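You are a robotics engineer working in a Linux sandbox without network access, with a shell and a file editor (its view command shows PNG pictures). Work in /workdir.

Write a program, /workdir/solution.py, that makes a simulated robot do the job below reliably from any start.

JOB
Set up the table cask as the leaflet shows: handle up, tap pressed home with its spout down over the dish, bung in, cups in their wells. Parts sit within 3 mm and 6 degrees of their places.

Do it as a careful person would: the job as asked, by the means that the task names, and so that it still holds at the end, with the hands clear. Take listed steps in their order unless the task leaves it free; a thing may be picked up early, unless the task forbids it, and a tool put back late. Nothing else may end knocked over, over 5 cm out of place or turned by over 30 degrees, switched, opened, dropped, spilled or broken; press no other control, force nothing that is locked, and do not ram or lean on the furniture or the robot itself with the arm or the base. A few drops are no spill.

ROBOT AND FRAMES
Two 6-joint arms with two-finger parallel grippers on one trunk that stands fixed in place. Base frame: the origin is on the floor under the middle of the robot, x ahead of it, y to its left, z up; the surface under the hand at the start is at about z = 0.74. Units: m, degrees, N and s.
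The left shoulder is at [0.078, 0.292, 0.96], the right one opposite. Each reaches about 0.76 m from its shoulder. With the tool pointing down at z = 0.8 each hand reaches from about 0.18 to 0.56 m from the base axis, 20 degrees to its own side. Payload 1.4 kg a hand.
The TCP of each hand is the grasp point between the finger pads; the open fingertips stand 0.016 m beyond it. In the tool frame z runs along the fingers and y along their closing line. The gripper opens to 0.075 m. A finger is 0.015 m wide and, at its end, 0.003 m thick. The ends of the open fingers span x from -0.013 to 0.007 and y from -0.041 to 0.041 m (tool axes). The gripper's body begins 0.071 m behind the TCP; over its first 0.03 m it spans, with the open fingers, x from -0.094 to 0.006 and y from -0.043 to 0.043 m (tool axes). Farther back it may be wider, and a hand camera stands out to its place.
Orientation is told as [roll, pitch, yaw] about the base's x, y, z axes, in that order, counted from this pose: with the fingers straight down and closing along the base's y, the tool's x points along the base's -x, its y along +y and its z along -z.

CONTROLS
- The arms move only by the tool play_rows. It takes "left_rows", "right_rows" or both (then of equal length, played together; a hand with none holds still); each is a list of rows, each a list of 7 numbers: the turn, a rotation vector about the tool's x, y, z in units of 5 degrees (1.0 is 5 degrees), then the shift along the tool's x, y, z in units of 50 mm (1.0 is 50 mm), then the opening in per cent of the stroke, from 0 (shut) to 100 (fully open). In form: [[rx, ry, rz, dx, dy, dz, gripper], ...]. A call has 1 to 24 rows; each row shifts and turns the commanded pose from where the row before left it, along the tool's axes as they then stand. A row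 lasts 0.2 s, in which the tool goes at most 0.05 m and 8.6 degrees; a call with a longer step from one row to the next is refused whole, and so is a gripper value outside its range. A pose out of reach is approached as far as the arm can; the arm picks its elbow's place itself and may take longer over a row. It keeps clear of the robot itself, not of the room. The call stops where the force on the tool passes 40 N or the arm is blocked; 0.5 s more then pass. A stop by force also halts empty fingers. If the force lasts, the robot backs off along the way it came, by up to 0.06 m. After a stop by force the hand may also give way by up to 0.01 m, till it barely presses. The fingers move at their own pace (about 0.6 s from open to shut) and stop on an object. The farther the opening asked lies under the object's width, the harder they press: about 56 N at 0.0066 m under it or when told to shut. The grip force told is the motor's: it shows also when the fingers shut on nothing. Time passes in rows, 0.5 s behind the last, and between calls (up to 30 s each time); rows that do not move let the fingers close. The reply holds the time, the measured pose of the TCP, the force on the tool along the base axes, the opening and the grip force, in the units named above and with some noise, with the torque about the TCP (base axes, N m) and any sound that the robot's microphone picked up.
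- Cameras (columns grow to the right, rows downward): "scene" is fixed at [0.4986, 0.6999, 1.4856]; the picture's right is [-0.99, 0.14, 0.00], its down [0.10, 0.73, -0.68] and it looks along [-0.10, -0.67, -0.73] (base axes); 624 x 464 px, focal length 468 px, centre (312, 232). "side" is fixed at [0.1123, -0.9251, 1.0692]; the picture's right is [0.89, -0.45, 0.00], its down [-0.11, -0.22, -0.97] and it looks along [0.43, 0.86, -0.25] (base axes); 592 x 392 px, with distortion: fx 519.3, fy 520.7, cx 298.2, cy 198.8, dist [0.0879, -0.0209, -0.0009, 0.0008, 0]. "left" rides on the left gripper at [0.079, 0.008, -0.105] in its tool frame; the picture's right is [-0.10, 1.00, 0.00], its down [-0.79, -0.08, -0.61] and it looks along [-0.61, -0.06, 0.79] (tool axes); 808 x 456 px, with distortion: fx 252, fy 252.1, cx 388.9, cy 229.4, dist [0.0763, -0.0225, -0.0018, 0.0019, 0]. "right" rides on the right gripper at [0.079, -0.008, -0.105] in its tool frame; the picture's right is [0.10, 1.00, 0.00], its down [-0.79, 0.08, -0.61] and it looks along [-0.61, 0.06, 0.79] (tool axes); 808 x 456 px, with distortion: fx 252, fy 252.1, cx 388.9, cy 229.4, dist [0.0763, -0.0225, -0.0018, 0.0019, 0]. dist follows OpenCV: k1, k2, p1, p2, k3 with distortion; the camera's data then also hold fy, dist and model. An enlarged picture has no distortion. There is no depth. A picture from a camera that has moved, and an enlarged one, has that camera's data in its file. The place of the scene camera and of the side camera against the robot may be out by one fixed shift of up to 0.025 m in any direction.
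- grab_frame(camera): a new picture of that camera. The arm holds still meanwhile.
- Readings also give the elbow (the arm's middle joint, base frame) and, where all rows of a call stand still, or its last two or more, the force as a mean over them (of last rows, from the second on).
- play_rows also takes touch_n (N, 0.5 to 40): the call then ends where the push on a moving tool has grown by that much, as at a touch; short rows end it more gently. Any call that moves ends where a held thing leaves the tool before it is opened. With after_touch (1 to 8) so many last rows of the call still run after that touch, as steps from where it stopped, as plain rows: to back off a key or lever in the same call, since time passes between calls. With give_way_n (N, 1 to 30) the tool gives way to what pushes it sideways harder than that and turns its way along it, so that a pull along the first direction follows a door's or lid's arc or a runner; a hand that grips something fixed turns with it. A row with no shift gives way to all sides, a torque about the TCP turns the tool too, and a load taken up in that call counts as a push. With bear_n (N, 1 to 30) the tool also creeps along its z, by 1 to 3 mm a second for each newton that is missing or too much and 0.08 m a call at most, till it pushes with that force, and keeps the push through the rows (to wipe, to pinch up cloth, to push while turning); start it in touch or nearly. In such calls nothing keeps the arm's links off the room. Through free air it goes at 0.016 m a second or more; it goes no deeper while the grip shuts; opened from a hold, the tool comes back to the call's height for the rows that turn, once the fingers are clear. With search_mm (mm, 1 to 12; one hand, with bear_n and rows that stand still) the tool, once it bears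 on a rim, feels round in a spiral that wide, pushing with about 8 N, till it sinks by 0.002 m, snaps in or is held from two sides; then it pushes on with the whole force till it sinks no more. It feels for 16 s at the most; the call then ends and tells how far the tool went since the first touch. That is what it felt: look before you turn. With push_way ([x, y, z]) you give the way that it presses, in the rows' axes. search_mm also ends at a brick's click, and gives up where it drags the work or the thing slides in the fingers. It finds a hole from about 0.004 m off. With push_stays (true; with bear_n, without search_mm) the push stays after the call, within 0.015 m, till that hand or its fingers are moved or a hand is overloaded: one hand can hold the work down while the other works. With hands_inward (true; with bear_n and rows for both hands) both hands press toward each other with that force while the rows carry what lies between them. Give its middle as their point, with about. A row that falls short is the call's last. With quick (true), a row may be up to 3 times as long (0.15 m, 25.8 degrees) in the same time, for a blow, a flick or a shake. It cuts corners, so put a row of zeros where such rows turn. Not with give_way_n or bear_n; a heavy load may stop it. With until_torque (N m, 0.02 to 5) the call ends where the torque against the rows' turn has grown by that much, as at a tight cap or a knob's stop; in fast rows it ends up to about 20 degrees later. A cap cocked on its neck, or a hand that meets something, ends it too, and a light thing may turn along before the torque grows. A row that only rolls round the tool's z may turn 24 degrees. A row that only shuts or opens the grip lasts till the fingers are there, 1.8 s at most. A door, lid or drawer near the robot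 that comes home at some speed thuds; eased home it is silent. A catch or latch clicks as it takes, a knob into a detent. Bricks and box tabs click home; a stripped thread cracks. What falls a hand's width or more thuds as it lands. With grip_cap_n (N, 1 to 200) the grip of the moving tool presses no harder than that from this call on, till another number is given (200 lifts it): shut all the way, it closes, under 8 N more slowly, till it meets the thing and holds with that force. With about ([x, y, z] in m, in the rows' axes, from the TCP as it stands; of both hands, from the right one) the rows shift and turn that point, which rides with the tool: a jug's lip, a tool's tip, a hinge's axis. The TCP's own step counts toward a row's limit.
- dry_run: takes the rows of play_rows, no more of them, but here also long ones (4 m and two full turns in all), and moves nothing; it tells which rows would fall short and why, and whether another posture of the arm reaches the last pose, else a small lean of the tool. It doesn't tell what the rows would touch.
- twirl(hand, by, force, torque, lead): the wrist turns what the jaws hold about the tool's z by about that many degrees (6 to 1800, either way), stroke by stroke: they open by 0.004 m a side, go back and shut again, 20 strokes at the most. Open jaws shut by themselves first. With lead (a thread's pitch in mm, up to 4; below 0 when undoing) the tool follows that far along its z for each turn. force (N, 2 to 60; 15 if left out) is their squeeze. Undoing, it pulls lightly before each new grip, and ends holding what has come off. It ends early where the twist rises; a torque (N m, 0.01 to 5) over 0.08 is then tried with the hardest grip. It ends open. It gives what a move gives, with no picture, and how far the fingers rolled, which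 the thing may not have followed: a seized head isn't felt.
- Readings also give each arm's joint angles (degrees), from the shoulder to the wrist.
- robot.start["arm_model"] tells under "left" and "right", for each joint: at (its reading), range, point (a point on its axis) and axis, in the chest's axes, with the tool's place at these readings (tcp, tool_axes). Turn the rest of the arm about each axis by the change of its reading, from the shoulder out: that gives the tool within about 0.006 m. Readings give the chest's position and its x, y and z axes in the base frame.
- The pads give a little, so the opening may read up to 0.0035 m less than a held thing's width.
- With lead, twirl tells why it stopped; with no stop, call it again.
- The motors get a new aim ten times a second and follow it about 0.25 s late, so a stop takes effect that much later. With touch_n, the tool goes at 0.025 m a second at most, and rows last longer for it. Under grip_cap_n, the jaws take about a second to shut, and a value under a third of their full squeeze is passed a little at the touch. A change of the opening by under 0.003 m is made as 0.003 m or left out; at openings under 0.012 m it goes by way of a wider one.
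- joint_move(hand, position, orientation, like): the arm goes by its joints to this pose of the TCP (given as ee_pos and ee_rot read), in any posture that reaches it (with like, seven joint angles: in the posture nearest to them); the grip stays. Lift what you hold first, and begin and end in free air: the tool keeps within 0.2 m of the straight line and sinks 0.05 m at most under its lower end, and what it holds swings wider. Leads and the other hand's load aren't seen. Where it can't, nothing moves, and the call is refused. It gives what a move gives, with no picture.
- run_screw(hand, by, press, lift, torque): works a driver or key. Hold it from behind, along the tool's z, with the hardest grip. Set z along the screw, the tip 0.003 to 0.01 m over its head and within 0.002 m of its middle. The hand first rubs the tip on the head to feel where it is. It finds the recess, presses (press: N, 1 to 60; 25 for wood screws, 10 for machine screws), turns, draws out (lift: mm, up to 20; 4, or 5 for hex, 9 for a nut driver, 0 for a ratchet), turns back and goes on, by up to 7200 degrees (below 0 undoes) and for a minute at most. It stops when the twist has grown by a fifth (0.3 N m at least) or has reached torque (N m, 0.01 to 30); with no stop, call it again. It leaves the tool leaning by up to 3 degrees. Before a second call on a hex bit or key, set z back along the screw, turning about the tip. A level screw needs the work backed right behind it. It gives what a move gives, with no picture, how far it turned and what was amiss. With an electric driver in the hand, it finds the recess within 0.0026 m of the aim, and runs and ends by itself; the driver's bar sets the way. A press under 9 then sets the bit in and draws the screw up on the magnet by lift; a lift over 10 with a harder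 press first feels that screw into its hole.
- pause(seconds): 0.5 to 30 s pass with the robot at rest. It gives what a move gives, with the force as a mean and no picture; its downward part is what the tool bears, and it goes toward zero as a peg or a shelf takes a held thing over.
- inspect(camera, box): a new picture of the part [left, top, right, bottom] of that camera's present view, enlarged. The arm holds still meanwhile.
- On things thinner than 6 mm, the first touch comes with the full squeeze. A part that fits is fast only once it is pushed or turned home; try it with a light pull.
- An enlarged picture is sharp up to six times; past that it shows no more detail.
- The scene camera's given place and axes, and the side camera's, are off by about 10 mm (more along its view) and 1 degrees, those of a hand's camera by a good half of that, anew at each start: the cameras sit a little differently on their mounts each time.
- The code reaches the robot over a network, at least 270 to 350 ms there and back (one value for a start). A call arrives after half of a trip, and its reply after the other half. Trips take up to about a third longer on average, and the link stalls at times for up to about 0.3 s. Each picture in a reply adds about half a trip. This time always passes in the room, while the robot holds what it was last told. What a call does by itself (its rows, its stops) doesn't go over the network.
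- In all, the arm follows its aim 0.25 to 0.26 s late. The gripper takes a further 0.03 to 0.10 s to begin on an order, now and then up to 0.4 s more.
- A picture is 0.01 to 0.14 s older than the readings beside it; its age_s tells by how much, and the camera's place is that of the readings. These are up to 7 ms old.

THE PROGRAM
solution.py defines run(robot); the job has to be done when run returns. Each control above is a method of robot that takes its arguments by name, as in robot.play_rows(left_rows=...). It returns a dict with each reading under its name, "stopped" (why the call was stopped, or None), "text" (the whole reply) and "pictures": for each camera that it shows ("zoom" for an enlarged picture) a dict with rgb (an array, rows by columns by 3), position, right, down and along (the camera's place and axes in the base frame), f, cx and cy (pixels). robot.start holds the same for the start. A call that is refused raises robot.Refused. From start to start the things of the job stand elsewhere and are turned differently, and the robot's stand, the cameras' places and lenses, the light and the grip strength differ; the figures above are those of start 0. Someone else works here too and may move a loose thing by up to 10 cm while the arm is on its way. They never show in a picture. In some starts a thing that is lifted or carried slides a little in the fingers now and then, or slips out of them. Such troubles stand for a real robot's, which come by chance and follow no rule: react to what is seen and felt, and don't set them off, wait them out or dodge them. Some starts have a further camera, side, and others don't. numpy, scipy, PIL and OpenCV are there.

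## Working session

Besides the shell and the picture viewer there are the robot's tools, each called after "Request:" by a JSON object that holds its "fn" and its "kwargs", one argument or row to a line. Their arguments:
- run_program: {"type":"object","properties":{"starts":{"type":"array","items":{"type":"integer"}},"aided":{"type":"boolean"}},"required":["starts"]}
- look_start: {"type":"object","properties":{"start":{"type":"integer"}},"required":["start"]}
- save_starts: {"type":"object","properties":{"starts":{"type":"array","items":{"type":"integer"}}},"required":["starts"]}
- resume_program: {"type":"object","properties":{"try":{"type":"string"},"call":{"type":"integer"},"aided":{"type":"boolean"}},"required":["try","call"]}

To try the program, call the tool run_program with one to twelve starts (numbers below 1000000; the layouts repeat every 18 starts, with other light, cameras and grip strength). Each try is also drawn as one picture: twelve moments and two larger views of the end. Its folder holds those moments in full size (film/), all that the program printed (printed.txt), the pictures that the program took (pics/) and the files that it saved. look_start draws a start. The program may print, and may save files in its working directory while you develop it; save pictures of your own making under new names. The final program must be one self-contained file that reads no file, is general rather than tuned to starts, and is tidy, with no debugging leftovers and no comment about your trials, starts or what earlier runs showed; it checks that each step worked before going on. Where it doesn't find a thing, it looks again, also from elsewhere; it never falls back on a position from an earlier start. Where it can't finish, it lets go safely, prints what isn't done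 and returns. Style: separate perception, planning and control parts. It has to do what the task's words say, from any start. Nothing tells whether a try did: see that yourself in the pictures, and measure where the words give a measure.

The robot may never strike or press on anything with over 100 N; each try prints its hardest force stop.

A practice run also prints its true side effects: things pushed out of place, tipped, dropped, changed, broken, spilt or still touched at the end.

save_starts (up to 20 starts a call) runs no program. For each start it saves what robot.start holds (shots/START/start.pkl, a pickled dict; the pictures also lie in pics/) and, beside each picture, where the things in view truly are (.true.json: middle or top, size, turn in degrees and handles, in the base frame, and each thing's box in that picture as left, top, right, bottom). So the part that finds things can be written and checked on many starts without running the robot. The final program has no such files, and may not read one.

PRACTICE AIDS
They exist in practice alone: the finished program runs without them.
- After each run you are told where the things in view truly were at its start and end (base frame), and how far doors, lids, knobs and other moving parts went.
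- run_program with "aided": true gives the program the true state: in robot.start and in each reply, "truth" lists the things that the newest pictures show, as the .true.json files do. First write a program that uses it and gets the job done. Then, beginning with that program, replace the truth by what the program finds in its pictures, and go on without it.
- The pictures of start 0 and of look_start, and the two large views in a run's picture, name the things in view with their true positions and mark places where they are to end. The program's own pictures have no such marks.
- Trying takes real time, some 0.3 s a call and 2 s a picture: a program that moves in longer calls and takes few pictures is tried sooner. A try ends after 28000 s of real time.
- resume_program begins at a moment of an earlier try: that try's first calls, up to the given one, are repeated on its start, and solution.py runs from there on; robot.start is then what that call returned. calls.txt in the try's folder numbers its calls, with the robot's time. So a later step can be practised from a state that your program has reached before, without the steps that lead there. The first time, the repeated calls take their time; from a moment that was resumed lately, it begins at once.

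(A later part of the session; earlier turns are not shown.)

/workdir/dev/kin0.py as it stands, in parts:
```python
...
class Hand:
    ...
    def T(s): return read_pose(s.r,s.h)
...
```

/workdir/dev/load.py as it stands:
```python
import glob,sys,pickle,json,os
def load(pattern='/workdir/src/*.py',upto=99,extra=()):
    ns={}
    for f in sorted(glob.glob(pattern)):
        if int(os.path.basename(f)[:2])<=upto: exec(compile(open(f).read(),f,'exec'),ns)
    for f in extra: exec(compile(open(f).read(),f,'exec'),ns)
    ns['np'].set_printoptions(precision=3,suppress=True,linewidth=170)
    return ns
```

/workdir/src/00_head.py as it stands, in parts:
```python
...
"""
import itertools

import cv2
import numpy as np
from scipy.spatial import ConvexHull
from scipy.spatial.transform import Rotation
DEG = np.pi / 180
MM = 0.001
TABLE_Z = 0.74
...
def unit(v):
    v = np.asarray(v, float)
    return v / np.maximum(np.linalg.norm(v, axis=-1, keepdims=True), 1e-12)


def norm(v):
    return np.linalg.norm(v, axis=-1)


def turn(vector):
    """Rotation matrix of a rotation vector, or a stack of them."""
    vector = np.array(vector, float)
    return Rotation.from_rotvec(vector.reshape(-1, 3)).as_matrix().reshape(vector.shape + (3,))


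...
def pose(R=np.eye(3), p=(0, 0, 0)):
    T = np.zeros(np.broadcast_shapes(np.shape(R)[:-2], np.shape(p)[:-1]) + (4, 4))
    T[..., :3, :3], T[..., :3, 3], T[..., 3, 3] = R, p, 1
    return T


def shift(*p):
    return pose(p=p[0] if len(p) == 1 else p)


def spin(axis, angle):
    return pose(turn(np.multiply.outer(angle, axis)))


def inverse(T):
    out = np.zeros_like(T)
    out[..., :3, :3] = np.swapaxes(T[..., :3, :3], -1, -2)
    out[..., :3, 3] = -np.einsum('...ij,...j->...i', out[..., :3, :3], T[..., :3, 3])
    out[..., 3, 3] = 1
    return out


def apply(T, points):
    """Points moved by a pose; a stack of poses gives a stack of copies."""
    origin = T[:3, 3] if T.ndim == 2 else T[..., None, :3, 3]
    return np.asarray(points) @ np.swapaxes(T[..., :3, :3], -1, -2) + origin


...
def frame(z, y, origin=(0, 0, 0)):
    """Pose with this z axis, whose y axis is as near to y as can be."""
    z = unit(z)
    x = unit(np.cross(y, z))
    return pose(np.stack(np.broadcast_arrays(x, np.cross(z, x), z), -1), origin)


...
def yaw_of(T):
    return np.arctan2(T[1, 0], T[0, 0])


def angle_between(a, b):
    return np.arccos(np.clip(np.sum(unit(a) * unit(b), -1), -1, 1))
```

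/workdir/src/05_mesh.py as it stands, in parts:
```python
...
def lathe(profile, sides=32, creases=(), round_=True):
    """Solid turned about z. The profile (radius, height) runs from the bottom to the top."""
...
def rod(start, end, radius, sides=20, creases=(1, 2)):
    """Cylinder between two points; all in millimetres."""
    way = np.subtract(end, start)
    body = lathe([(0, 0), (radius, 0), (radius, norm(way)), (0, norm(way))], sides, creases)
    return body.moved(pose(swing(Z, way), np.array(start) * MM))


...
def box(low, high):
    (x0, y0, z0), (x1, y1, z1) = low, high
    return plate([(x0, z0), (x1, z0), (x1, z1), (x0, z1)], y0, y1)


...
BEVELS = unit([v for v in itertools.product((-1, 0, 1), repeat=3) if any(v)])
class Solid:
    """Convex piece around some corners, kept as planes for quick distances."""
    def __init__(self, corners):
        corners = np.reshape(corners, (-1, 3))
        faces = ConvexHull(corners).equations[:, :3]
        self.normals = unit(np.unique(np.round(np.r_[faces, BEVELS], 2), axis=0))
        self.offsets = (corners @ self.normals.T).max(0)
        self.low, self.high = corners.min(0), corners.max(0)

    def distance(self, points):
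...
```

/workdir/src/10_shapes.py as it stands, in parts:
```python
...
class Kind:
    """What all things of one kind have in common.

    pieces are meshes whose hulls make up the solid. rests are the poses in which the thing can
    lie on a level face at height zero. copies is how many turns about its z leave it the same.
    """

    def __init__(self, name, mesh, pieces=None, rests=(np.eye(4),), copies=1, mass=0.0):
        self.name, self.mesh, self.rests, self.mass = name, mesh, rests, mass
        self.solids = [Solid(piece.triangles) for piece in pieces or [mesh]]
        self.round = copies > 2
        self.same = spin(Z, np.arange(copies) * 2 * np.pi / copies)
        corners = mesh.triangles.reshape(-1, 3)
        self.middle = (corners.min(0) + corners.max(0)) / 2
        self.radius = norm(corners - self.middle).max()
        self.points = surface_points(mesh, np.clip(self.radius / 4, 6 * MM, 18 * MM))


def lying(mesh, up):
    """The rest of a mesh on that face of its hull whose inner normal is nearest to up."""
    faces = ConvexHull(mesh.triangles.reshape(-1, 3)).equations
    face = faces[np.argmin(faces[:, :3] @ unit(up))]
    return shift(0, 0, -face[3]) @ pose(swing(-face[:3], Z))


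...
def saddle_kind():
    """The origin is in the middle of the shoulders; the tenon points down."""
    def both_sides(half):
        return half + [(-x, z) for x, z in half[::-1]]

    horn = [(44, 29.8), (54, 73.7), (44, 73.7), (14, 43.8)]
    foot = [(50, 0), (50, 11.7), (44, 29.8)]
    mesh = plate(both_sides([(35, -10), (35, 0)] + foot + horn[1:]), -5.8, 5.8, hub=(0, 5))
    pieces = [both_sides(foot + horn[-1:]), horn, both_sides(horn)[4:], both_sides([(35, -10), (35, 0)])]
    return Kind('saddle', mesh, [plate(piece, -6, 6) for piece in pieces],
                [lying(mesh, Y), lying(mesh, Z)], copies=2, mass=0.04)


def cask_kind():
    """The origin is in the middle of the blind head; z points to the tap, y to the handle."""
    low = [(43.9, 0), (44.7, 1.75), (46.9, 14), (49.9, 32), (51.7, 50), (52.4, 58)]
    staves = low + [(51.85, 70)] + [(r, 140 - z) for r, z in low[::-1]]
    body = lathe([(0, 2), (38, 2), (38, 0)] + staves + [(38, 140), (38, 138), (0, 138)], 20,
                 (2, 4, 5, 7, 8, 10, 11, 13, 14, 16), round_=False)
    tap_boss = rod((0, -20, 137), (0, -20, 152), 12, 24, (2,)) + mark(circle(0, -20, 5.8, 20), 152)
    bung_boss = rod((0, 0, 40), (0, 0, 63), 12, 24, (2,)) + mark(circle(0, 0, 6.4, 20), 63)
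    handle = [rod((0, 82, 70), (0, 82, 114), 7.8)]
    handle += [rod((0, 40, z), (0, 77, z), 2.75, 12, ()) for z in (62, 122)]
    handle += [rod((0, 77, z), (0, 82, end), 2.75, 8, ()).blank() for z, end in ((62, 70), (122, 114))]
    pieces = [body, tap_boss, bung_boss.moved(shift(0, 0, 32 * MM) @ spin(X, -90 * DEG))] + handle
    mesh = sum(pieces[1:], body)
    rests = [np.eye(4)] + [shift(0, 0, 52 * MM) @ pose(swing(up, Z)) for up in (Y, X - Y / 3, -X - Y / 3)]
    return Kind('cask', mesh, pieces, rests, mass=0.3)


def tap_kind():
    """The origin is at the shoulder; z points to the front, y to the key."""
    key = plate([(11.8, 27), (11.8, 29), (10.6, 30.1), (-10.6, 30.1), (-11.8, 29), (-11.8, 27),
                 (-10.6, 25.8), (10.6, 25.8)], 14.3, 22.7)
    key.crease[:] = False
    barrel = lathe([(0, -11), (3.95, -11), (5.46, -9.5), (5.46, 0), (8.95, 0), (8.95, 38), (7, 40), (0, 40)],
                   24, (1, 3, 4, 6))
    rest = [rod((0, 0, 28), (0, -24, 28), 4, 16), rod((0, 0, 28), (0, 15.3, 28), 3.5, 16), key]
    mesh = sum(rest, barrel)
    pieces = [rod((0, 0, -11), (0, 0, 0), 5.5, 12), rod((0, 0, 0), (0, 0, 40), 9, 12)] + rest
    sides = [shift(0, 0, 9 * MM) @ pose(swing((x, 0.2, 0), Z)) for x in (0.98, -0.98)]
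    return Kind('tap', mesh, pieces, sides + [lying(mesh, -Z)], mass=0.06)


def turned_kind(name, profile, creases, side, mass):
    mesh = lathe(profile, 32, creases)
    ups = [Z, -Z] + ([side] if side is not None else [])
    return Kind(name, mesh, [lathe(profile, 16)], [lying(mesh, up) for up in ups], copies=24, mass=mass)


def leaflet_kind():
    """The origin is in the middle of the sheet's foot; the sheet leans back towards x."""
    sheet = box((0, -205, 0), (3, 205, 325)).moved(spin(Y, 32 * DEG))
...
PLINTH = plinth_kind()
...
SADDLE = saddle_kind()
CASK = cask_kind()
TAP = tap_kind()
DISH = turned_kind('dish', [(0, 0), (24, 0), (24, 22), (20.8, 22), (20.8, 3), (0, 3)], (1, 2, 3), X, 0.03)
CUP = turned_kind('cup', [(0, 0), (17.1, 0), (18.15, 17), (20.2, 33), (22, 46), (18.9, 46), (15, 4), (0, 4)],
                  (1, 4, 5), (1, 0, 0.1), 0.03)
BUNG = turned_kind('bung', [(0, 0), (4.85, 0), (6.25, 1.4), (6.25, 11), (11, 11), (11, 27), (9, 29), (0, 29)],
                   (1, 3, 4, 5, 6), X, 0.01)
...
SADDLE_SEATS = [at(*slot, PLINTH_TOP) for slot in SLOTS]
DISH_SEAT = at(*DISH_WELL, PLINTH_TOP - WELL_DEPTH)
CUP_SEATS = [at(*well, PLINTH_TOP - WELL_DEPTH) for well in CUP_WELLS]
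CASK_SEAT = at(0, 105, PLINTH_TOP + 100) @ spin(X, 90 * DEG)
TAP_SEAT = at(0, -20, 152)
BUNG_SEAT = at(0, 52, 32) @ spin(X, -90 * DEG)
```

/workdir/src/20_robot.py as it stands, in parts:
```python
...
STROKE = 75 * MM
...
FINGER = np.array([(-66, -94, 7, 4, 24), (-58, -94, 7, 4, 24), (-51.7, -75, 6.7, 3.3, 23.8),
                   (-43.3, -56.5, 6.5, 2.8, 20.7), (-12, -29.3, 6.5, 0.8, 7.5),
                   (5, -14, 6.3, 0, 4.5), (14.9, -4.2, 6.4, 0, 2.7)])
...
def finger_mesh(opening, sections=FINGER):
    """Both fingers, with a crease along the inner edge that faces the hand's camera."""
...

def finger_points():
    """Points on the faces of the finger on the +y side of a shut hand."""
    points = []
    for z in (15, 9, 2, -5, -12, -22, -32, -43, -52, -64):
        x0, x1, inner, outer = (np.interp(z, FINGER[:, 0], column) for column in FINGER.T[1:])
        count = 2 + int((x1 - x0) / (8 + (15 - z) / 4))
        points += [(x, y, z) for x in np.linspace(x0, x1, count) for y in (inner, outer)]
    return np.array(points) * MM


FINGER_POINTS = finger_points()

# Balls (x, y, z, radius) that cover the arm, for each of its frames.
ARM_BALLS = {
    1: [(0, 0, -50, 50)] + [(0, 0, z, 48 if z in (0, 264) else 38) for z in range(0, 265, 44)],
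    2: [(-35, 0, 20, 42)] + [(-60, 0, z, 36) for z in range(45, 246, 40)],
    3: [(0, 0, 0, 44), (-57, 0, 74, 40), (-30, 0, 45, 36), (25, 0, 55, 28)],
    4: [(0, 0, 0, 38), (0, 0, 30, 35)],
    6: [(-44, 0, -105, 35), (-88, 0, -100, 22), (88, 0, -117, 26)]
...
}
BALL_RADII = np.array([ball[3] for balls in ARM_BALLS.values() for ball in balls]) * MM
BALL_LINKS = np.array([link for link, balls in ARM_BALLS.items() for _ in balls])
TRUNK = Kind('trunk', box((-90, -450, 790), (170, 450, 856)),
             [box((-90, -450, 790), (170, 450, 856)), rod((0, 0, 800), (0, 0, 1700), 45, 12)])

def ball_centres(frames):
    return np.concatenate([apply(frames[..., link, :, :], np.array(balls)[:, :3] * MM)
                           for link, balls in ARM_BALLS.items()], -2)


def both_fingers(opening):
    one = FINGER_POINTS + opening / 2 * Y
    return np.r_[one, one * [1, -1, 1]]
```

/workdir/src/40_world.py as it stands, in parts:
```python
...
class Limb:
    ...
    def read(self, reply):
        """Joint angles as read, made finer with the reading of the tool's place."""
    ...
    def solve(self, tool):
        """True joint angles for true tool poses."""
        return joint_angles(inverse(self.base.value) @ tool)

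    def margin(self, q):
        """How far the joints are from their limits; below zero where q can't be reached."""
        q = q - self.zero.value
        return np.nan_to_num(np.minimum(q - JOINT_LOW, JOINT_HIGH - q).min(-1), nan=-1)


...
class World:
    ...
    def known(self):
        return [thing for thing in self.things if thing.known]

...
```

View /tmp/m.png

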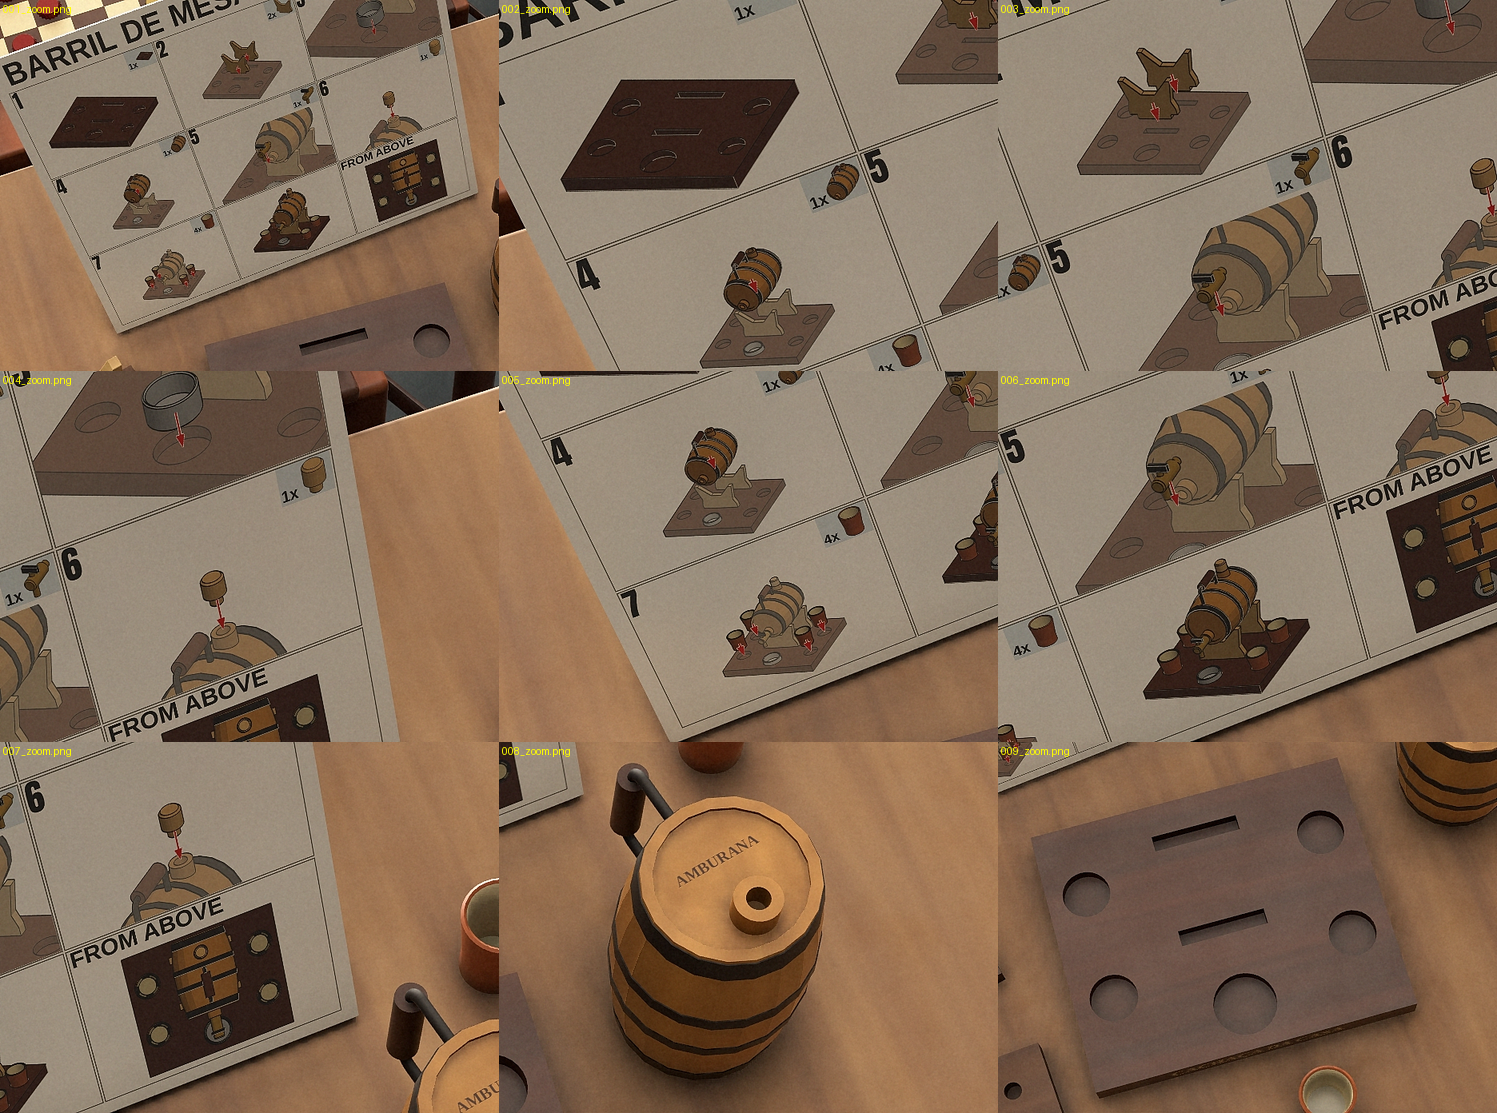

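```bash
cd /workdir && python - <<'E'
import re
p='src/20_robot.py'; s=open(p).read()
a=s.index('def finger_points():'); b=s.index('# Balls (x, y, z, radius)')
s=s[:a]+'''def finger_points():
    """Points on the faces of each finger of a shut hand."""
    points = []
    for z in (15, 11, 6, 1, -5, -11, -17, -23, -30, -37, -44, -51, -58):
        x0, x1, inner, outer = (np.interp(z, FINGER[:, 0], column) for column in FINGER.T[1:])
        count = 2 + int((x1 - x0) / (6 + (15 - z) / 20))
        points += [(x, y, z) for x in np.linspace(x0, x1, count) for y in (inner, outer)]
    return {side: np.array(points) * [MM, side * MM, MM] for side in (1, -1)}


FINGER_POINTS = finger_points()

'''+s[b:]
a=s.index('def both_fingers(')
s=s[:a].rstrip()+'\n'
s=s.replace('''BALL_RADII = np.array([ball[3] for balls in ARM_BALLS.values() for ball in balls]) * MM''','''ARM_BALLS = {link: np.array(balls) * MM for link, balls in ARM_BALLS.items()}
BALL_RADII = np.concatenate([balls[:, 3] for balls in ARM_BALLS.values()])''')
s=s.replace("apply(frames[..., link, :, :], np.array(balls)[:, :3] * MM)","apply(frames[..., link, :, :], balls[:, :3])")
s=s.replace("1: [(0, 0, -50, 50)] + [(0, 0, z, 48 if z in (0, 264) else 38) for z in range(0, 265, 44)],","1: [(0, 0, z, 48 if z in (0, 264) else 38) for z in range(0, 265, 44)],")
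s=s.replace('''TRUNK = Kind('trunk', box((-90, -450, 790), (170, 450, 856)),
             [box((-90, -450, 790), (170, 450, 856)), rod((0, 0, 800), (0, 0, 1700), 45, 12)])''','''SLAB = box((-90, -450, 790), (170, 450, 856))
TRUNK = Kind('trunk', SLAB, [SLAB, rod((0, 0, 800), (0, 0, 1700), 45, 12)]
             + [rod((60, y, 800), (60, y, 890), 55, 12) for y in (-300, 300)])''')
open(p,'w').write(s)
p='src/00_head.py'; s=open(p).read()
s=s.replace("import itertools\n","import functools\nimport itertools\n").replace("from scipy.spatial import ConvexHull","from scipy.sparse.csgraph import dijkstra\nfrom scipy.spatial import ConvexHull")
s=s.replace('''def shift(*p):
    return pose(p=p[0] if len(p) == 1 else p)''','''def shift(*p):
    return pose(p=np.asarray(p[0] if len(p) == 1 else p))''')
open(p,'w').write(s)
E
cat > src/60_space.py <<'E'


# ======================================================================================
# Planning: free space and routes through it
# ======================================================================================

FAR = 35 * MM
ARM_ROOM = 4 * MM
TRAVEL_ROOM = 30 * MM


def solid_gap(solids, poses, points, radii=0):
    """Least distance, up to FAR, of some solids from points or balls given in each of the poses."""
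    gaps = np.full(len(poses), FAR)
    radii = np.broadcast_to(radii, len(points))
    middle = points.mean(0)
    centres = poses[:, :3, :3] @ middle + poses[:, :3, 3]
    reach = (norm(points - middle) + radii).max() + FAR
    for solid in solids:
        near = np.flatnonzero(solid.box_distance(centres) < reach)
        if len(near):
            moved = apply(poses[near].astype(np.float32), points.astype(np.float32))
            distance = solid.box_distance(moved) - radii
            close = distance < np.minimum(gaps[near], FAR)[:, None]
            distance[close] = solid.distance(moved[close]) - np.broadcast_to(radii, close.shape)[close]
            gaps[near] = np.minimum(gaps[near], distance.min(1))
    return gaps


def hand_gap(gap, tools, openings):
    """Least distance of the fingers and the hand's body from what the function gap measures."""
    jaw = np.multiply.outer(openings, Y / 2)
    body = ARM_BALLS[6]
    return np.min([gap(tools, body[:, :3], body[:, 3] + ARM_ROOM)]
                  + [gap(tools @ shift(side * jaw), points) for side, points in FINGER_POINTS.items()], 0)


def body_gap(solids, T):
    """The function that measures distances from some solids at the pose T."""
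    return lambda poses, *balls: solid_gap(solids, inverse(T) @ poses, *balls)


class Space:
    """What one arm may run into: the table, the things, the trunk, itself and the other arm."""

    def __init__(self, world, limb, without=(), other_q=None):
        self.limb = limb
        other = world.other(limb)
        frames = other.frames(other_q)
        fingers = finger_mesh(other.opening, FINGER[1:]).triangles
        self.gaps = [body_gap([Solid(half) for half in np.split(fingers, 2)], frames[6]),
                     body_gap(TRUNK.solids, np.eye(4))]
        self.gaps += [body_gap(thing.kind.solids, thing.T) for thing in world.known()
                      if thing not in without and thing.limb is not limb]
        self.other = ball_centres(frames)

    def gap(self, poses, points, radii=0):
        heights = poses[:, 2, :3] @ points.T + poses[:, 2, 3:] - radii
        gaps = [heights.min(1) - TABLE_Z] + [gap(poses, points, radii) for gap in self.gaps]
        gaps = np.min(gaps, 0)
        reach = (norm(points) + radii).max() + BALL_RADII + FAR
        for k, j in zip(*np.nonzero(norm(poses[:, None, :3, 3] - self.other) < reach)):
            apart = norm(apply(poses[k], points) - self.other[j]) - radii - BALL_RADII[j]
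            gaps[k] = min(gaps[k], apart.min() - ARM_ROOM)
        return gaps

    def clearance(self, q, openings, load=None):
        """Least distance of the arm from anything, for a stack of joint angles.

        load are the points, in the tool's frame, of what the hand carries.
        """
        frames = self.limb.frames(q)
        gaps = [hand_gap(self.gap, frames[:, 6], openings)]
        for link in (2, 3, 4):
            balls = ARM_BALLS[link]
            gaps.append(self.gap(frames[:, link], balls[:, :3], balls[:, 3] + ARM_ROOM))
        centres = ball_centres(frames)
        hand, upper = BALL_LINKS == 6, BALL_LINKS < 3
        apart = norm(centres[:, hand, None] - centres[:, None, upper])
        gaps.append(4 * (apart - BALL_RADII[hand, None] - BALL_RADII[upper]).min((1, 2)))
        if load is not None:
            gaps.append(self.gap(frames[:, 6], load))
        return np.min(gaps, 0)


JOINT_REACH = np.array([0.5, 0.5, 0.4, 0.25, 0.2, 0.14])


def joint_distance(a, b):
    """About how far the hand's farthest point goes between two sets of joint angles."""
    return norm((a - b) * JOINT_REACH)


def route(space, start, goal, opening, load, rng):
    """Joint angles that lead from start to goal well clear of everything, or None."""
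    ends = np.array([start, goal])
    end_gaps = space.clearance(ends, opening, load)

    def free(q):
        near_ends = (end_gaps - 2 * MM + 0.12 * joint_distance(q[:, None], ends)).min(1)
        return space.clearance(q, opening, load) > np.minimum(near_ends, room)

    def open_between(a, b):
        return free(np.linspace(a, b, 3 + int(joint_distance(a, b) / (14 * MM)))[1:-1]).all()

    for count, noise, room in ((60, 0.5, TRAVEL_ROOM), (150, 1, 20 * MM), (400, 1.5, 12 * MM)):
        share = np.clip(rng.uniform(-0.5, 1.5, (count, 1)), 0, 1)
        tools = space.limb.frames(start + share * (goal - start))[:, 6]
        inward = unit(space.limb.root[:3, 3] - tools[:, :3, 3]) * [1, 1, 0]
        size = rng.uniform(0.1, 1, (count, 1))
        tools[:, :3, 3] += size * (0.2 * Z + inward * rng.uniform(0, 0.15, (count, 1)))
        q = space.limb.solve(tools) + size * noise * rng.normal(size=(count, 6)) * 15 * DEG
        q = q[space.limb.margin(q) > 0]
        nodes = np.r_[ends, q[free(q)]]
        lengths = joint_distance(nodes[:, None], nodes) + 0.03
        lengths *= 1 + noise * lengths
        checked = set()
        while len(checked) < 2 * count:
            before = dijkstra(lengths, indices=1, return_predecessors=True)[1]
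            if before[0] < 0:
                break
            chain = [0]
            while chain[-1] != 1:
                chain.append(before[chain[-1]])
            for a, b in zip(chain, chain[1:]):
                if (a, b) not in checked:
                    checked.add((a, b))
                    if not open_between(nodes[a], nodes[b]):
                        lengths[a, b] = lengths[b, a] = np.inf
                        break
            else:
                return nodes[chain]
    return None
E
cat > src/62_grasps.py <<'E'


# ======================================================================================
# Planning: grasps, and the moves that bring a thing to its seat
# ======================================================================================

JAW_ROOM = 8 * MM
BACK_OFF = 50 * MM
LIFT = 36 * MM


class Grasps:
    """Ways to hold a thing: poses of the tool in the thing's frame, widths of the jaws, costs."""

    def __init__(self, tools, widths, costs):
        self.tools, self.widths, self.costs = np.asarray(tools), np.asarray(widths), np.asarray(costs)
        self.openings = np.minimum(self.widths + 2 * JAW_ROOM, STROKE)

    def __add__(self, other):
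        return Grasps(*(np.concatenate([a, b]) for a, b in zip(self.arrays(), other.arrays())))

    def __getitem__(self, index):
        return Grasps(*(a[index] for a in self.arrays()))

    def arrays(self):
        return self.tools, self.widths, self.costs


def pinches(kind, point, across, widths, depth, best, cost=0.0):
    """Grasps that close along across on a point, which lies depth beyond the TCP.

    All lengths are in millimetres. best is the direction that the fingers should rather point in.
    """
    tilts = np.arange(-180, 180, 10) * DEG
    pad = at(min(0, 0.45 * depth - 5), 0, depth)
    flips = spin(Z, np.array([0] if kind.round else [0, np.pi]))
    tools = (frame(best, across, np.array(point) * MM) @ spin(Y, tilts)[:, None] @ flips @ inverse(pad))
    tools = tools.reshape(-1, 4, 4)
    gap = body_gap(kind.solids, np.eye(4))
    found = np.full(len(tools), np.nan)
    for width in np.arange(widths[-1], widths[0] - 0.1, -1) * MM:
        found[hand_gap(gap, tools, width) > -0.6 * MM] = width
    grasps = Grasps(tools, found, cost + 0.5 * np.repeat(tilts, len(flips)) ** 2)[np.isfinite(found)]
    return grasps[hand_gap(gap, grasps.tools, grasps.openings) > 4 * MM]


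@functools.cache
def grasps_of(kind):
    def about_z(degrees):
        return turn(Z * degrees * DEG) @ X

    rows = {
        SADDLE: [((x, 0, z), Y, [12], 4, -Z, cost)
                 for x, z, cost in ((0, 33, 0), (26, 41, 0.3), (41, 58, 0.8))]
        + [((43, 0, 61), (0.875, 0, -0.485), [14, 28], 8, (-0.485, 0, -0.875), 3)],
        CASK: [((0, 82, z), about_z(a), [15.6], 4, turn(Z * a * DEG) @ -(Y + Z), abs(a) / 40 + (z - 80) / 40)
               for z in (82, 92, 102) for a in (-30, -15, 0, 15, 30)]
        + [((0, -20, 146), about_z(a), [24], 11, -Z, abs(a - 90) / 200) for a in range(0, 180, 15)],
        TAP: [((0, 0, z), Y, [18], depth, -Z, 0.3 * (depth > 8)) for z in (12, 15) for depth in (7, 10)]
        + [((0, 0, z), X, [18], 7, -Z, 0) for z in (16, 30)],
        DISH: [((0, 0, 18), X, [48], 10, -Z, 0), ((0, 0, 11), X, [48], 7, -Z, 0.5)],
        CUP: [((0, 0, z), X, [40, 45], depth, -Z, cost) for z, depth, cost in ((40, 3, 0), (42, 8, 0.3))],
        BUNG: [((0, 0, z), X, [22], depth, -Z, cost) for z, depth, cost in ((20, 7, 0), (22, 10, 0.2))]
        + [((0, 0, 6), X, [12.5], 11, Z, 1)],
    }[kind]
    return functools.reduce(Grasps.__add__, (pinches(kind, *row) for row in rows))


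class Stations:
    """For each grasp, the best way for one arm to take or leave a thing at the pose T.

    The thing comes and goes along up. The open hand comes and goes along ways. costs are infinite
    where there is no way.
    """

    def __init__(self, space, kind, T, grasps, up=Z):
        self.space, self.T = space, T
        count = len(grasps.costs)
        tools = ((T @ kind.same)[:, None] @ grasps.tools).reshape(-1, 4, 4)
        openings, widths = (np.tile(a, len(kind.same)) for a in (grasps.openings, grasps.widths))
        costs = self.rate(tools, openings, np.zeros(len(tools)))
        for share in (1, 0.5):
            costs = self.rate(shift(up * LIFT * share) @ tools, widths, costs)
        ways = np.zeros((len(tools), 3))
        best = np.full(len(tools), np.inf)
        for rise in (0, 1, 9):
            way = unit(rise * Z - tools[:, :3, 2])
            tried = np.where(costs + 0.1 * rise ** 0.5 < best - 0.2, costs + 0.1 * rise ** 0.5, np.inf)
            for share in (1, 0.5, 0.2):
                tried = self.rate(shift(way * BACK_OFF * share) @ tools, openings, tried,
                                  body_gap(kind.solids, T))
            ways[tried < best], best = way[tried < best], np.minimum(tried, best)
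        pick = best.reshape(-1, count).argmin(0) * count + np.arange(count)
        self.tools, self.ways, self.costs = tools[pick], ways[pick], best[pick]

    def rate(self, tools, openings, costs, own_gap=None):
        """The costs, raised to those of having the tool at these poses."""
        limb = self.space.limb
        costs = costs.copy()
        k = np.flatnonzero(np.isfinite(costs))
        q = limb.solve(tools[k])
        margins = limb.margin(q)
        costs[k[margins <= 0]] = np.inf
        k, q, margins = k[margins > 0], q[margins > 0], margins[margins > 0]
        if len(k):
            gaps = self.space.clearance(q, openings[k])
            if own_gap:
                gaps = np.minimum(gaps, hand_gap(own_gap, tools[k], openings[k]))
            strain = 10 / (1 + margins / (2 * DEG)) + 0.4 * np.sum(q[:, 3:] ** 2 * [0.3, 1, 0.3], 1)
            cramp = 8 * MM / np.maximum(gaps, 0.1 * MM)
            costs[k] = np.maximum(costs[k], np.where(gaps > 1.2 * MM, strain + cramp, np.inf))
        return costs
E
python - <<'E'
p='/workdir/src/05_mesh.py'; s=open(p).read()
s=s.replace('''        self.normals = unit(np.unique(np.round(np.r_[faces, BEVELS], 2), axis=0))
        self.offsets = (corners @ self.normals.T).max(0)
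        self.low, self.high = corners.min(0), corners.max(0)
''','''        self.normals = unit(np.unique(np.round(np.r_[faces, BEVELS], 2), axis=0)).astype(np.float32)
        self.offsets = (corners @ self.normals.T).max(0).astype(np.float32)
        self.middle = ((corners.min(0) + corners.max(0)) / 2).astype(np.float32)
        self.half = (np.ptp(corners, axis=0) / 2).astype(np.float32)

    def box_distance(self, points):
        """Never more than the distance, and quicker."""
        out = abs(points - self.middle) - self.half
        return np.maximum(np.maximum(out[..., 0], out[..., 1]), out[..., 2])
''')
open(p,'w').write(s)
E
cat > dev/aid.py <<'E'
NAMES={'cask plinth':PLINTH,'cask saddle':SADDLE,'table cask':CASK,'wooden bung':BUNG,'drip dish':DISH,'tasting cup':CUP,'brass tap':TAP,'tap block':BLOCK,'saddle rack':RACK}
np.set_printoptions(precision=3,suppress=True,linewidth=170)
def truth_poses(t):
    k=NAMES[t['name']]; c=np.array(t['centre']); T=shift(c[0],c[1],TABLE_Z)@spin(Z,t['yaw']*DEG)
    if k is SADDLE: return [shift(0,0,0.017)@T]
    if k is CASK: return [T@shift(0,-0.019,0)]
    if k is BUNG and t['tilt']>135: return [T@BUNG.rests[1]]
    if k is BUNG and t['tilt']>45 or k is TAP:
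        return [shift(c[0],c[1],TABLE_Z)@spin(Z,a*DEG)@shift(-apply(r,k.middle)*[1,1,0])@r for a in range(0,360,15) for r in (k.rests[:2] if k is TAP else k.rests[2:])]
    return [T]
def aid_world(world,truth,choose=None):
    used=set()
    for t in truth:
        if t['name'] not in NAMES: continue
        k=NAMES[t['name']]; thing=[x for x in world.all(k) if x not in used][0]; used.add(thing)
        G=truth_poses(t); thing.put(G[0] if len(G)==1 else choose(thing,G,t),(1,1,0.3),(0.2,0.2,1))
    if not world.one(RACK).known:
        a,b=[s.T for s in world.all(SADDLE)]; T=a.copy(); T[:3,3]=(a[:3,3]+b[:3,3])/2; T[2,3]=TABLE_Z; world.one(RACK).put(T,(1,1,.3),(.2,.2,1))
    p=world.one(PLINTH).T[:3,3]
    world.one(LEAFLET).put(shift(min(max(p[0]+0.17,0.68),0.72),p[1]+0.05,TABLE_Z),5,1)
def load_start(n):
    import pickle,json,glob
    st=pickle.load(open(f'/workdir/shots/{n}/start.pkl','rb')); truth={}
    for f in glob.glob(f'/workdir/shots/{n}/pics/*.true.json'):
        for t in json.load(open(f))['things']: truth[(t['name'],tuple(t['centre']))]=t
    return st,list(truth.values())
E
cat > /tmp/t1.py <<'E'
import sys,time; sys.path.insert(0,'/workdir/dev')
from load import *
t=time.time(); globals().update(load(extra=['/workdir/dev/aid.py'])); print('load',time.time()-t)
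for k in (SADDLE,CASK,TAP,DISH,CUP,BUNG):
    t=time.time(); g=grasps_of(k); print(k.name,len(g.costs),np.unique(np.round(g.widths*1000,1)),round(time.time()-t,2))
for n in range(18):
    st,tr=load_start(n)
    print(n,[(t['name'][:9],t['yaw'],t['tilt']) for t in tr if t['tilt'] or t['name'] not in NAMES],len(tr))
E
OMP_NUM_THREADS=1 python /tmp/t1.py
```

```text
load 0.7162353992462158
saddle 180 [12. 21. 22. 23. 24. 26.] 0.1
cask 463 [15.6] 0.47
tap 160 [18.] 0.06
dish 72 [48.] 0.01
cup 72 [42. 43. 44.] 0.02
bung 72 [22.] 0.01
0 [('wooden bu', -147.0, 180), ('brass tap', 134.0, 90)] 13
1 [('brass tap', -69.0, 90)] 12
2 [('brass tap', 22.0, 90)] 13
3 [('brass tap', 33.0, 90)] 13
4 [('brass tap', -8.0, 90)] 13
5 [('brass tap', 64.0, 90)] 13
6 [('brass tap', 170.0, 90)] 13
7 [('brass tap', 167.0, 90)] 13
8 [('brass tap', -90.0, 90)] 13
9 [('brass tap', -45.0, 90)] 13
10 [('brass tap', -124.0, 90)] 12
11 [('brass tap', 139.0, 90)] 13
12 [('brass tap', -112.0, 90)] 12
13 [('brass tap', -85.0, 90)] 13
14 [('brass tap', 176.0, 90)] 13
15 [('brass tap', 44.0, 90)] 13
16 [('brass tap', 98.0, 90)] 13
17 [('brass tap', -150.0, 90)] 12
```

```bash
cd /workdir && sed -i 's/return grasps\[hand_gap(gap, grasps.tools, grasps.openings) > 4 \* MM\]/return grasps[hand_gap(gap, grasps.tools, grasps.openings) > 1.6 * MM]/; s/(0, 0, 6), X, \[12.5\], 11/(0, 0, 5), X, [12.5], 11/' src/62_grasps.py && cat > src/64_plan.py <<'E'


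class Move:
    """One carry: an arm takes a thing with one grasp at a station and leaves it at another."""

    def __init__(self, limb, grasps, k, source, target, final, cost):
        self.limb, self.final, self.cost = limb, final, cost
        self.width, self.opening = grasps.widths[k], grasps.openings[k]
        self.grasp, self.take_way = inverse(source.T) @ source.tools[k], source.ways[k]
        self.goal = target.tools[k] @ inverse(self.grasp)
        self.leave_way = target.ways[k]


class InHand:
    """Stands for the stations of a thing that is held already, with the last of the grasps."""

    def __init__(self, thing, limb, count):
        self.T = thing.T
        self.tools, self.ways = np.tile(limb.tool, (count, 1, 1)), np.zeros((count, 3))
        self.costs = np.r_[np.full(count - 1, np.inf), 0 if thing.limb is limb else np.inf]


class Planner:
    STAGE_COST = 5

    def __init__(self, world):
        self.world = world
        self.rng = np.random.default_rng(0)

    def park(self, limb):
        """Joint angles that keep an arm out of the other's way."""
        return np.array([-limb.sign * 75, -15, 100, 80, 0, 0]) * DEG

    def space(self, limb, without=()):
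        """An arm's space while the other one is parked."""
        return Space(self.world, limb, without, self.park(self.world.other(limb)))

    def stages(self, thing, goal):
        """Poses on free parts of the table where a thing can be put down to be taken anew."""
        kind = thing.kind
        spots = np.c_[self.rng.uniform((0.28, -0.5), (0.62, 0.5), (600, 2)), np.full(600, TABLE_Z + 0.02)]
        room = np.full(len(spots), 0.12)
        for other in self.world.known():
            if other is not thing:
                local = apply(inverse(other.T), spots)
                room = np.min([room] + [solid.distance(local) for solid in other.kind.solids], 0)
        detour = norm(spots - thing.middle) + norm(spots - goal[:3, 3])
        order = np.argsort(detour - 5 * room + self.rng.uniform(0, 0.3, len(spots)))
        for spot in spots[order[room[order] > 0.6 * kind.radius + 15 * MM]]:
            rest = kind.stands[self.rng.integers(len(kind.stands))]
            yield (shift(*spot[:2], TABLE_Z) @ spin(Z, self.rng.uniform(0, 2 * np.pi))
                   @ shift(-apply(rest, kind.middle) * [1, 1, 0]) @ rest)

    def next_move(self, thing, goal, up=Z, source_up=Z, direct=False):
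        """The first carry of the cheapest chain that brings a thing to the pose goal, or None."""
        kind, limbs = thing.kind, self.world.limbs
        spaces = {limb: self.space(limb, [thing]) for limb in limbs}
        grasps = grasps_of(kind)
        if thing.limb:
            grasps = grasps + Grasps([inverse(thing.place.value)], [thing.limb.opening + 2 * MM], [0])
            first = {limb: InHand(thing, limb, len(grasps.costs)) for limb in limbs}
        else:
            first = {limb: Stations(spaces[limb], kind, thing.T, grasps, source_up) for limb in limbs}
        nodes = [first, {limb: Stations(spaces[limb], kind, goal, grasps, up) for limb in limbs}]

        def carries(a, b):
            return np.array([a[limb].costs + b[limb].costs + grasps.costs for limb in limbs])

        if not all(np.isfinite(carries(node, node)).any() for node in nodes):
            return None
        stages = self.stages(thing, goal)
        while True:
            lengths = np.array([[carries(a, b).min() + self.STAGE_COST for b in nodes] for a in nodes])
            total, after = dijkstra(lengths, indices=1, return_predecessors=True)
            if direct or total[0] < 2 * self.STAGE_COST + 4 + (len(nodes) - 2) / 3:
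                break
            more = [{limb: Stations(spaces[limb], kind, T, grasps) for limb in limbs}
                    for T in itertools.islice(stages, 12)]
            if not more or len(nodes) > 120:
                break
            nodes += more
        if after[0] < 0:
            return None
        costs = carries(first, nodes[after[0]])
        arm, k = np.unravel_index(costs.argmin(), costs.shape)
        limb = limbs[arm]
        return Move(limb, grasps, k, first[limb], nodes[after[0]][limb], after[0] == 1, total[0])
E
python - <<'E'
p='/workdir/src/10_shapes.py'; s=open(p).read()
s=s.replace('''    lie on a level face at height zero. copies is how many turns about its z leave it the same.
    """

    def __init__(self, name, mesh, pieces=None, rests=(np.eye(4),), copies=1, mass=0.0):
        self.name, self.mesh, self.rests, self.mass = name, mesh, rests, mass
''','''    lie on a level face at height zero, and stands those in which it may be put down. copies is how
    many turns about its z leave it the same.
    """

    def __init__(self, name, mesh, pieces=None, rests=(np.eye(4),), stands=None, copies=1, mass=0.0):
        self.name, self.mesh, self.mass = name, mesh, mass
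        self.rests, self.stands = rests, stands or rests
''')
s=s.replace("[lying(mesh, Y), lying(mesh, Z)], copies=2","[lying(mesh, Y), lying(mesh, Z)], [lying(mesh, Z)], copies=2")
s=s.replace("Kind('cask', mesh, pieces, rests, mass=0.3)","Kind('cask', mesh, pieces, rests, rests[:1], mass=0.3)")
s=s.replace("sides + [lying(mesh, -Z)], mass=0.06)","sides + [lying(mesh, -Z)], sides, mass=0.06)")
s=s.replace('''def turned_kind(name, profile, creases, side, mass):
    mesh = lathe(profile, 32, creases)
    ups = [Z, -Z] + ([side] if side is not None else [])
    return Kind(name, mesh, [lathe(profile, 16)], [lying(mesh, up) for up in ups], copies=24, mass=mass)
''','''def turned_kind(name, profile, creases, side, mass):
    """A round thing. To be turned over, it is put down at a slant, from where it sinks on its side."""
    mesh = lathe(profile, 32, creases)
    rests = [lying(mesh, up) for up in (Z, -Z, side)]
    slant = spin(Y, -110 * DEG)
    slant[2, 3] = -apply(slant, mesh.triangles)[..., 2].min()
    return Kind(name, mesh, [lathe(profile, 16)], rests, [rests[0], rests[2], slant], 24, mass)
''')
open(p,'w').write(s)
E
cat > dev/plantest.py <<'E'
import sys,time; sys.path.insert(0,'/workdir/dev')
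from load import *
globals().update(load(extra=['/workdir/dev/aid.py']))
rng=np.random.default_rng(1)
for n in map(int,sys.argv[1:]):
    st,tr=load_start(n); w=World(st); aid_world(w,tr,lambda th,G,t:G[rng.integers(len(G))]); P=Planner(w); pl=w.one(PLINTH).T
    print('== start',n,'plinth',pl[:2,3],round(yaw_of(pl)/DEG))
    far=lambda T:-norm(T[:2,3])
    def do(thing,goal,up=Z):
        s=''; t=time.time()
        for i in range(4):
            m=P.next_move(thing,goal,up)
            if m is None: s+=' NONE'; break
            a=thing.T@m.grasp; b=m.goal@m.grasp
            s+=f" | {m.limb.name[0]} c{m.cost:.1f} w{m.width*1e3:.0f} tilt {angle_between(a[:3,2],-Z)/DEG:.0f}>{angle_between(b[:3,2],-Z)/DEG:.0f} mar {m.limb.margin(m.limb.solve(a))/DEG:.0f},{m.limb.margin(m.limb.solve(b))/DEG:.0f}"
            if m.final: break
            s+=f" @{m.goal[:2,3].round(2)}"
            thing.put(m.goal,1,1)
        thing.put(goal,1,1); print(f'  {thing.kind.name:7}',s,f'({time.time()-t:.1f}s)')
    for th,seat in zip(sorted(w.all(SADDLE),key=lambda t:-far(t.T)),sorted([pl@s for s in SADDLE_SEATS],key=far)): do(th,seat)
    do(w.one(DISH),pl@DISH_SEAT); do(w.one(CASK),pl@CASK_SEAT); c=pl@CASK_SEAT
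    do(w.one(TAP),c@TAP_SEAT,c[:3,2]); do(w.one(BUNG),c@BUNG_SEAT)
    left=w.all(CUP)
    for seat in sorted([pl@s for s in CUP_SEATS],key=far):
        th=min(left,key=lambda t:norm(t.T[:3,3]-seat[:3,3])); left.remove(th); do(th,seat)
E
export OMP_NUM_THREADS=1; (python dev/plantest.py 0 1 2 3 > /tmp/o1 2>&1 &) ; python dev/plantest.py 5 6 7 14 > /tmp/o2 2>&1; sleep 5; cat /tmp/o1 /tmp/o2
```

```text
== start 0 plinth [ 0.5  -0.04] -90
  saddle   | l c10.6 w23 tilt 48>48 mar 65,62 (0.4s)
  saddle   | l c10.6 w22 tilt 41>41 mar 48,73 (0.3s)
  dish     | l c11.0 w48 tilt 0>0 mar 26,25 (0.3s)
  cask     NONE (0.8s)
  tap      NONE (0.2s)
  bung     NONE (0.3s)
  cup      | r c8.6 w43 tilt 50>50 mar 38,62 (0.6s)
  cup      | l c8.6 w43 tilt 40>40 mar 37,49 (0.8s)
  cup      | r c8.5 w43 tilt 30>30 mar 29,64 (0.8s)
  cup      | r c8.8 w43 tilt 50>50 mar 58,43 (0.7s)
== start 1 plinth [0.506 0.059] -88
  saddle   | l c10.7 w22 tilt 41>41 mar 54,61 (0.3s)
  saddle   | l c10.8 w23 tilt 48>48 mar 56,52 (0.3s)
  dish     | l c25.4 w48 tilt 50>50 mar 31,34 @[0.43 0.5 ] | l c10.1 w48 tilt 0>0 mar 37,32 (4.4s)
  cask     | r c9.2 w16 tilt 5>85 mar 26,40 (0.5s)
  tap      NONE (0.2s)
  bung     NONE (0.3s)
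  cup      | r c16.9 w43 tilt 30>30 mar 33,27 @[ 0.35 -0.2 ] | l c8.3 w43 tilt 50>50 mar 65,62 (3.5s)
  cup      | r c8.4 w43 tilt 50>50 mar 51,69 (0.5s)
  cup      | r c9.3 w43 tilt 50>50 mar 39,33 (0.7s)
  cup      | r c8.1 w43 tilt 40>40 mar 71,63 (0.7s)
== start 2 plinth [ 0.475 -0.004] -89
  saddle   | l c10.6 w23 tilt 48>48 mar 61,73 (0.3s)
  saddle   | l c10.9 w23 tilt 48>48 mar 40,51 (0.3s)
  dish     | l c11.7 w48 tilt 10>10 mar 18,34 (0.3s)
  cask     | r c17.2 w16 tilt 35>35 mar 60,43 @[ 0.56 -0.26] | r c9.0 w16 tilt 45>45 mar 23,55 (3.1s)
  tap      NONE (0.2s)
  bung     | l c8.3 w22 tilt 40>40 mar 59,37 (0.4s)
  cup      | r c8.8 w43 tilt 40>40 mar 32,53 (0.7s)
  cup      | r c16.5 w42 tilt 10>10 mar 56,54 @[ 0.39 -0.24] | l c8.4 w43 tilt 50>50 mar 47,60 (5.2s)
  cup      | r c8.7 w43 tilt 30>30 mar 25,61 (0.7s)
  cup      | r c8.9 w43 tilt 50>50 mar 61,41 (0.7s)
== start 3 plinth [ 0.556 -0.056] -87
  saddle   | l c10.9 w23 tilt 48>48 mar 52,40 (0.4s)
  saddle   | l c10.5 w12 tilt 40>40 mar 21,20 (0.3s)
  dish     | r c10.8 w48 tilt 0>0 mar 28,26 (0.5s)
  cask     | r c18.6 w16 tilt 15>15 mar 29,29 @[ 0.48 -0.42] | r c8.5 w16 tilt 35>55 mar 35,60 (6.0s)
  tap      NONE (0.2s)
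  bung     | l c16.8 w22 tilt 0>0 mar 50,52 @[0.3  0.15] | r c9.0 w22 tilt 50>50 mar 58,40 (2.4s)
  cup      | r c8.8 w43 tilt 50>50 mar 33,58 (0.8s)
  cup      | l c8.5 w43 tilt 50>50 mar 45,60 (0.6s)
  cup      | r c8.7 w43 tilt 30>30 mar 23,60 (0.6s)
  cup      | r c8.6 w43 tilt 50>50 mar 65,47 (0.5s)
== start 5 plinth [ 0.524 -0.149] -95
  saddle   | r c10.6 w23 tilt 48>48 mar 53,71 (0.4s)
  saddle   | l c10.6 w12 tilt 60>60 mar 30,31 (0.3s)
  dish     | l c17.8 w48 tilt 10>10 mar 62,55 @[ 0.34 -0.01] | r c10.0 w48 tilt 0>0 mar 39,38 (5.0s)
  cask     NONE (0.8s)
  tap      NONE (0.2s)
  bung     | l c18.0 w22 tilt 20>20 mar 60,69 @[0.48 0.24] | r c10.2 w22 tilt 50>50 mar 9,65 (2.2s)
  cup      | r c9.1 w43 tilt 40>40 mar 30,48 (0.9s)
  cup      | l c8.4 w43 tilt 50>50 mar 66,46 (0.6s)
  cup      | r c8.9 w43 tilt 50>50 mar 22,41 (0.5s)
  cup      | r c8.8 w43 tilt 40>40 mar 40,47 (0.7s)
== start 6 plinth [0.57  0.164] -93
  saddle   | l c10.9 w23 tilt 48>48 mar 50,51 (0.2s)
  saddle   | l c11.0 w23 tilt 48>48 mar 49,48 (0.3s)
  dish     | l c10.6 w48 tilt 0>0 mar 28,33 (0.3s)
  cask     | l c17.8 w16 tilt 55>55 mar 21,70 @[ 0.4  -0.28] | r c9.5 w16 tilt 5>85 mar 41,24 (5.1s)
  tap      NONE (0.2s)
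  bung     | l c9.0 w22 tilt 40>40 mar 34,27 (0.5s)
  cup      | l c9.2 w43 tilt 50>50 mar 27,50 (0.6s)
  cup      | r c8.6 w43 tilt 50>50 mar 42,31 (0.5s)
  cup      | l c8.2 w43 tilt 40>40 mar 67,64 (0.7s)
  cup      | r c8.1 w43 tilt 40>40 mar 65,49 (0.6s)
== start 7 plinth [0.477 0.088] -177
  saddle   | l c10.4 w12 tilt 10>10 mar 17,39 (0.3s)
  saddle   | l c10.9 w23 tilt 48>48 mar 52,49 (0.3s)
  dish     | l c9.9 w48 tilt 0>0 mar 50,31 (0.4s)
  cask     NONE (0.4s)
  tap      NONE (0.2s)
  bung     | l c8.2 w22 tilt 30>30 mar 64,39 (0.5s)
  cup      NONE (0.2s)
  cup      NONE (0.6s)
  cup      | r c8.2 w43 tilt 40>40 mar 58,71 (0.9s)
  cup      | r c8.3 w43 tilt 40>40 mar 45,57 (0.7s)
== start 14 plinth [0.541 0.08 ] -1
  saddle   | l c8.6 w12 tilt 20>20 mar 33,51 (0.4s)
  saddle   | l c10.8 w22 tilt 41>41 mar 59,50 (0.3s)
  dish     | l c13.6 w48 tilt 20>20 mar 50,6 (0.4s)
  cask     | r c18.0 w16 tilt 35>35 mar 73,46 @[ 0.61 -0.11] | r c10.0 w16 tilt 35>56 mar 16,31 (2.9s)
  tap      NONE (0.1s)
  bung     | l c8.3 w22 tilt 30>30 mar 62,37 (0.7s)
  cup      NONE (0.6s)
  cup      | r c19.8 w43 tilt 50>34 mar 44,34 @[ 0.56 -0.28] | r c10.7 w42 tilt 25>60 mar 37,12 (4.8s)
  cup      | l c8.3 w43 tilt 40>40 mar 48,47 (0.8s)
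  cup      | r c8.0 w43 tilt 40>40 mar 67,70 (0.7s)
```

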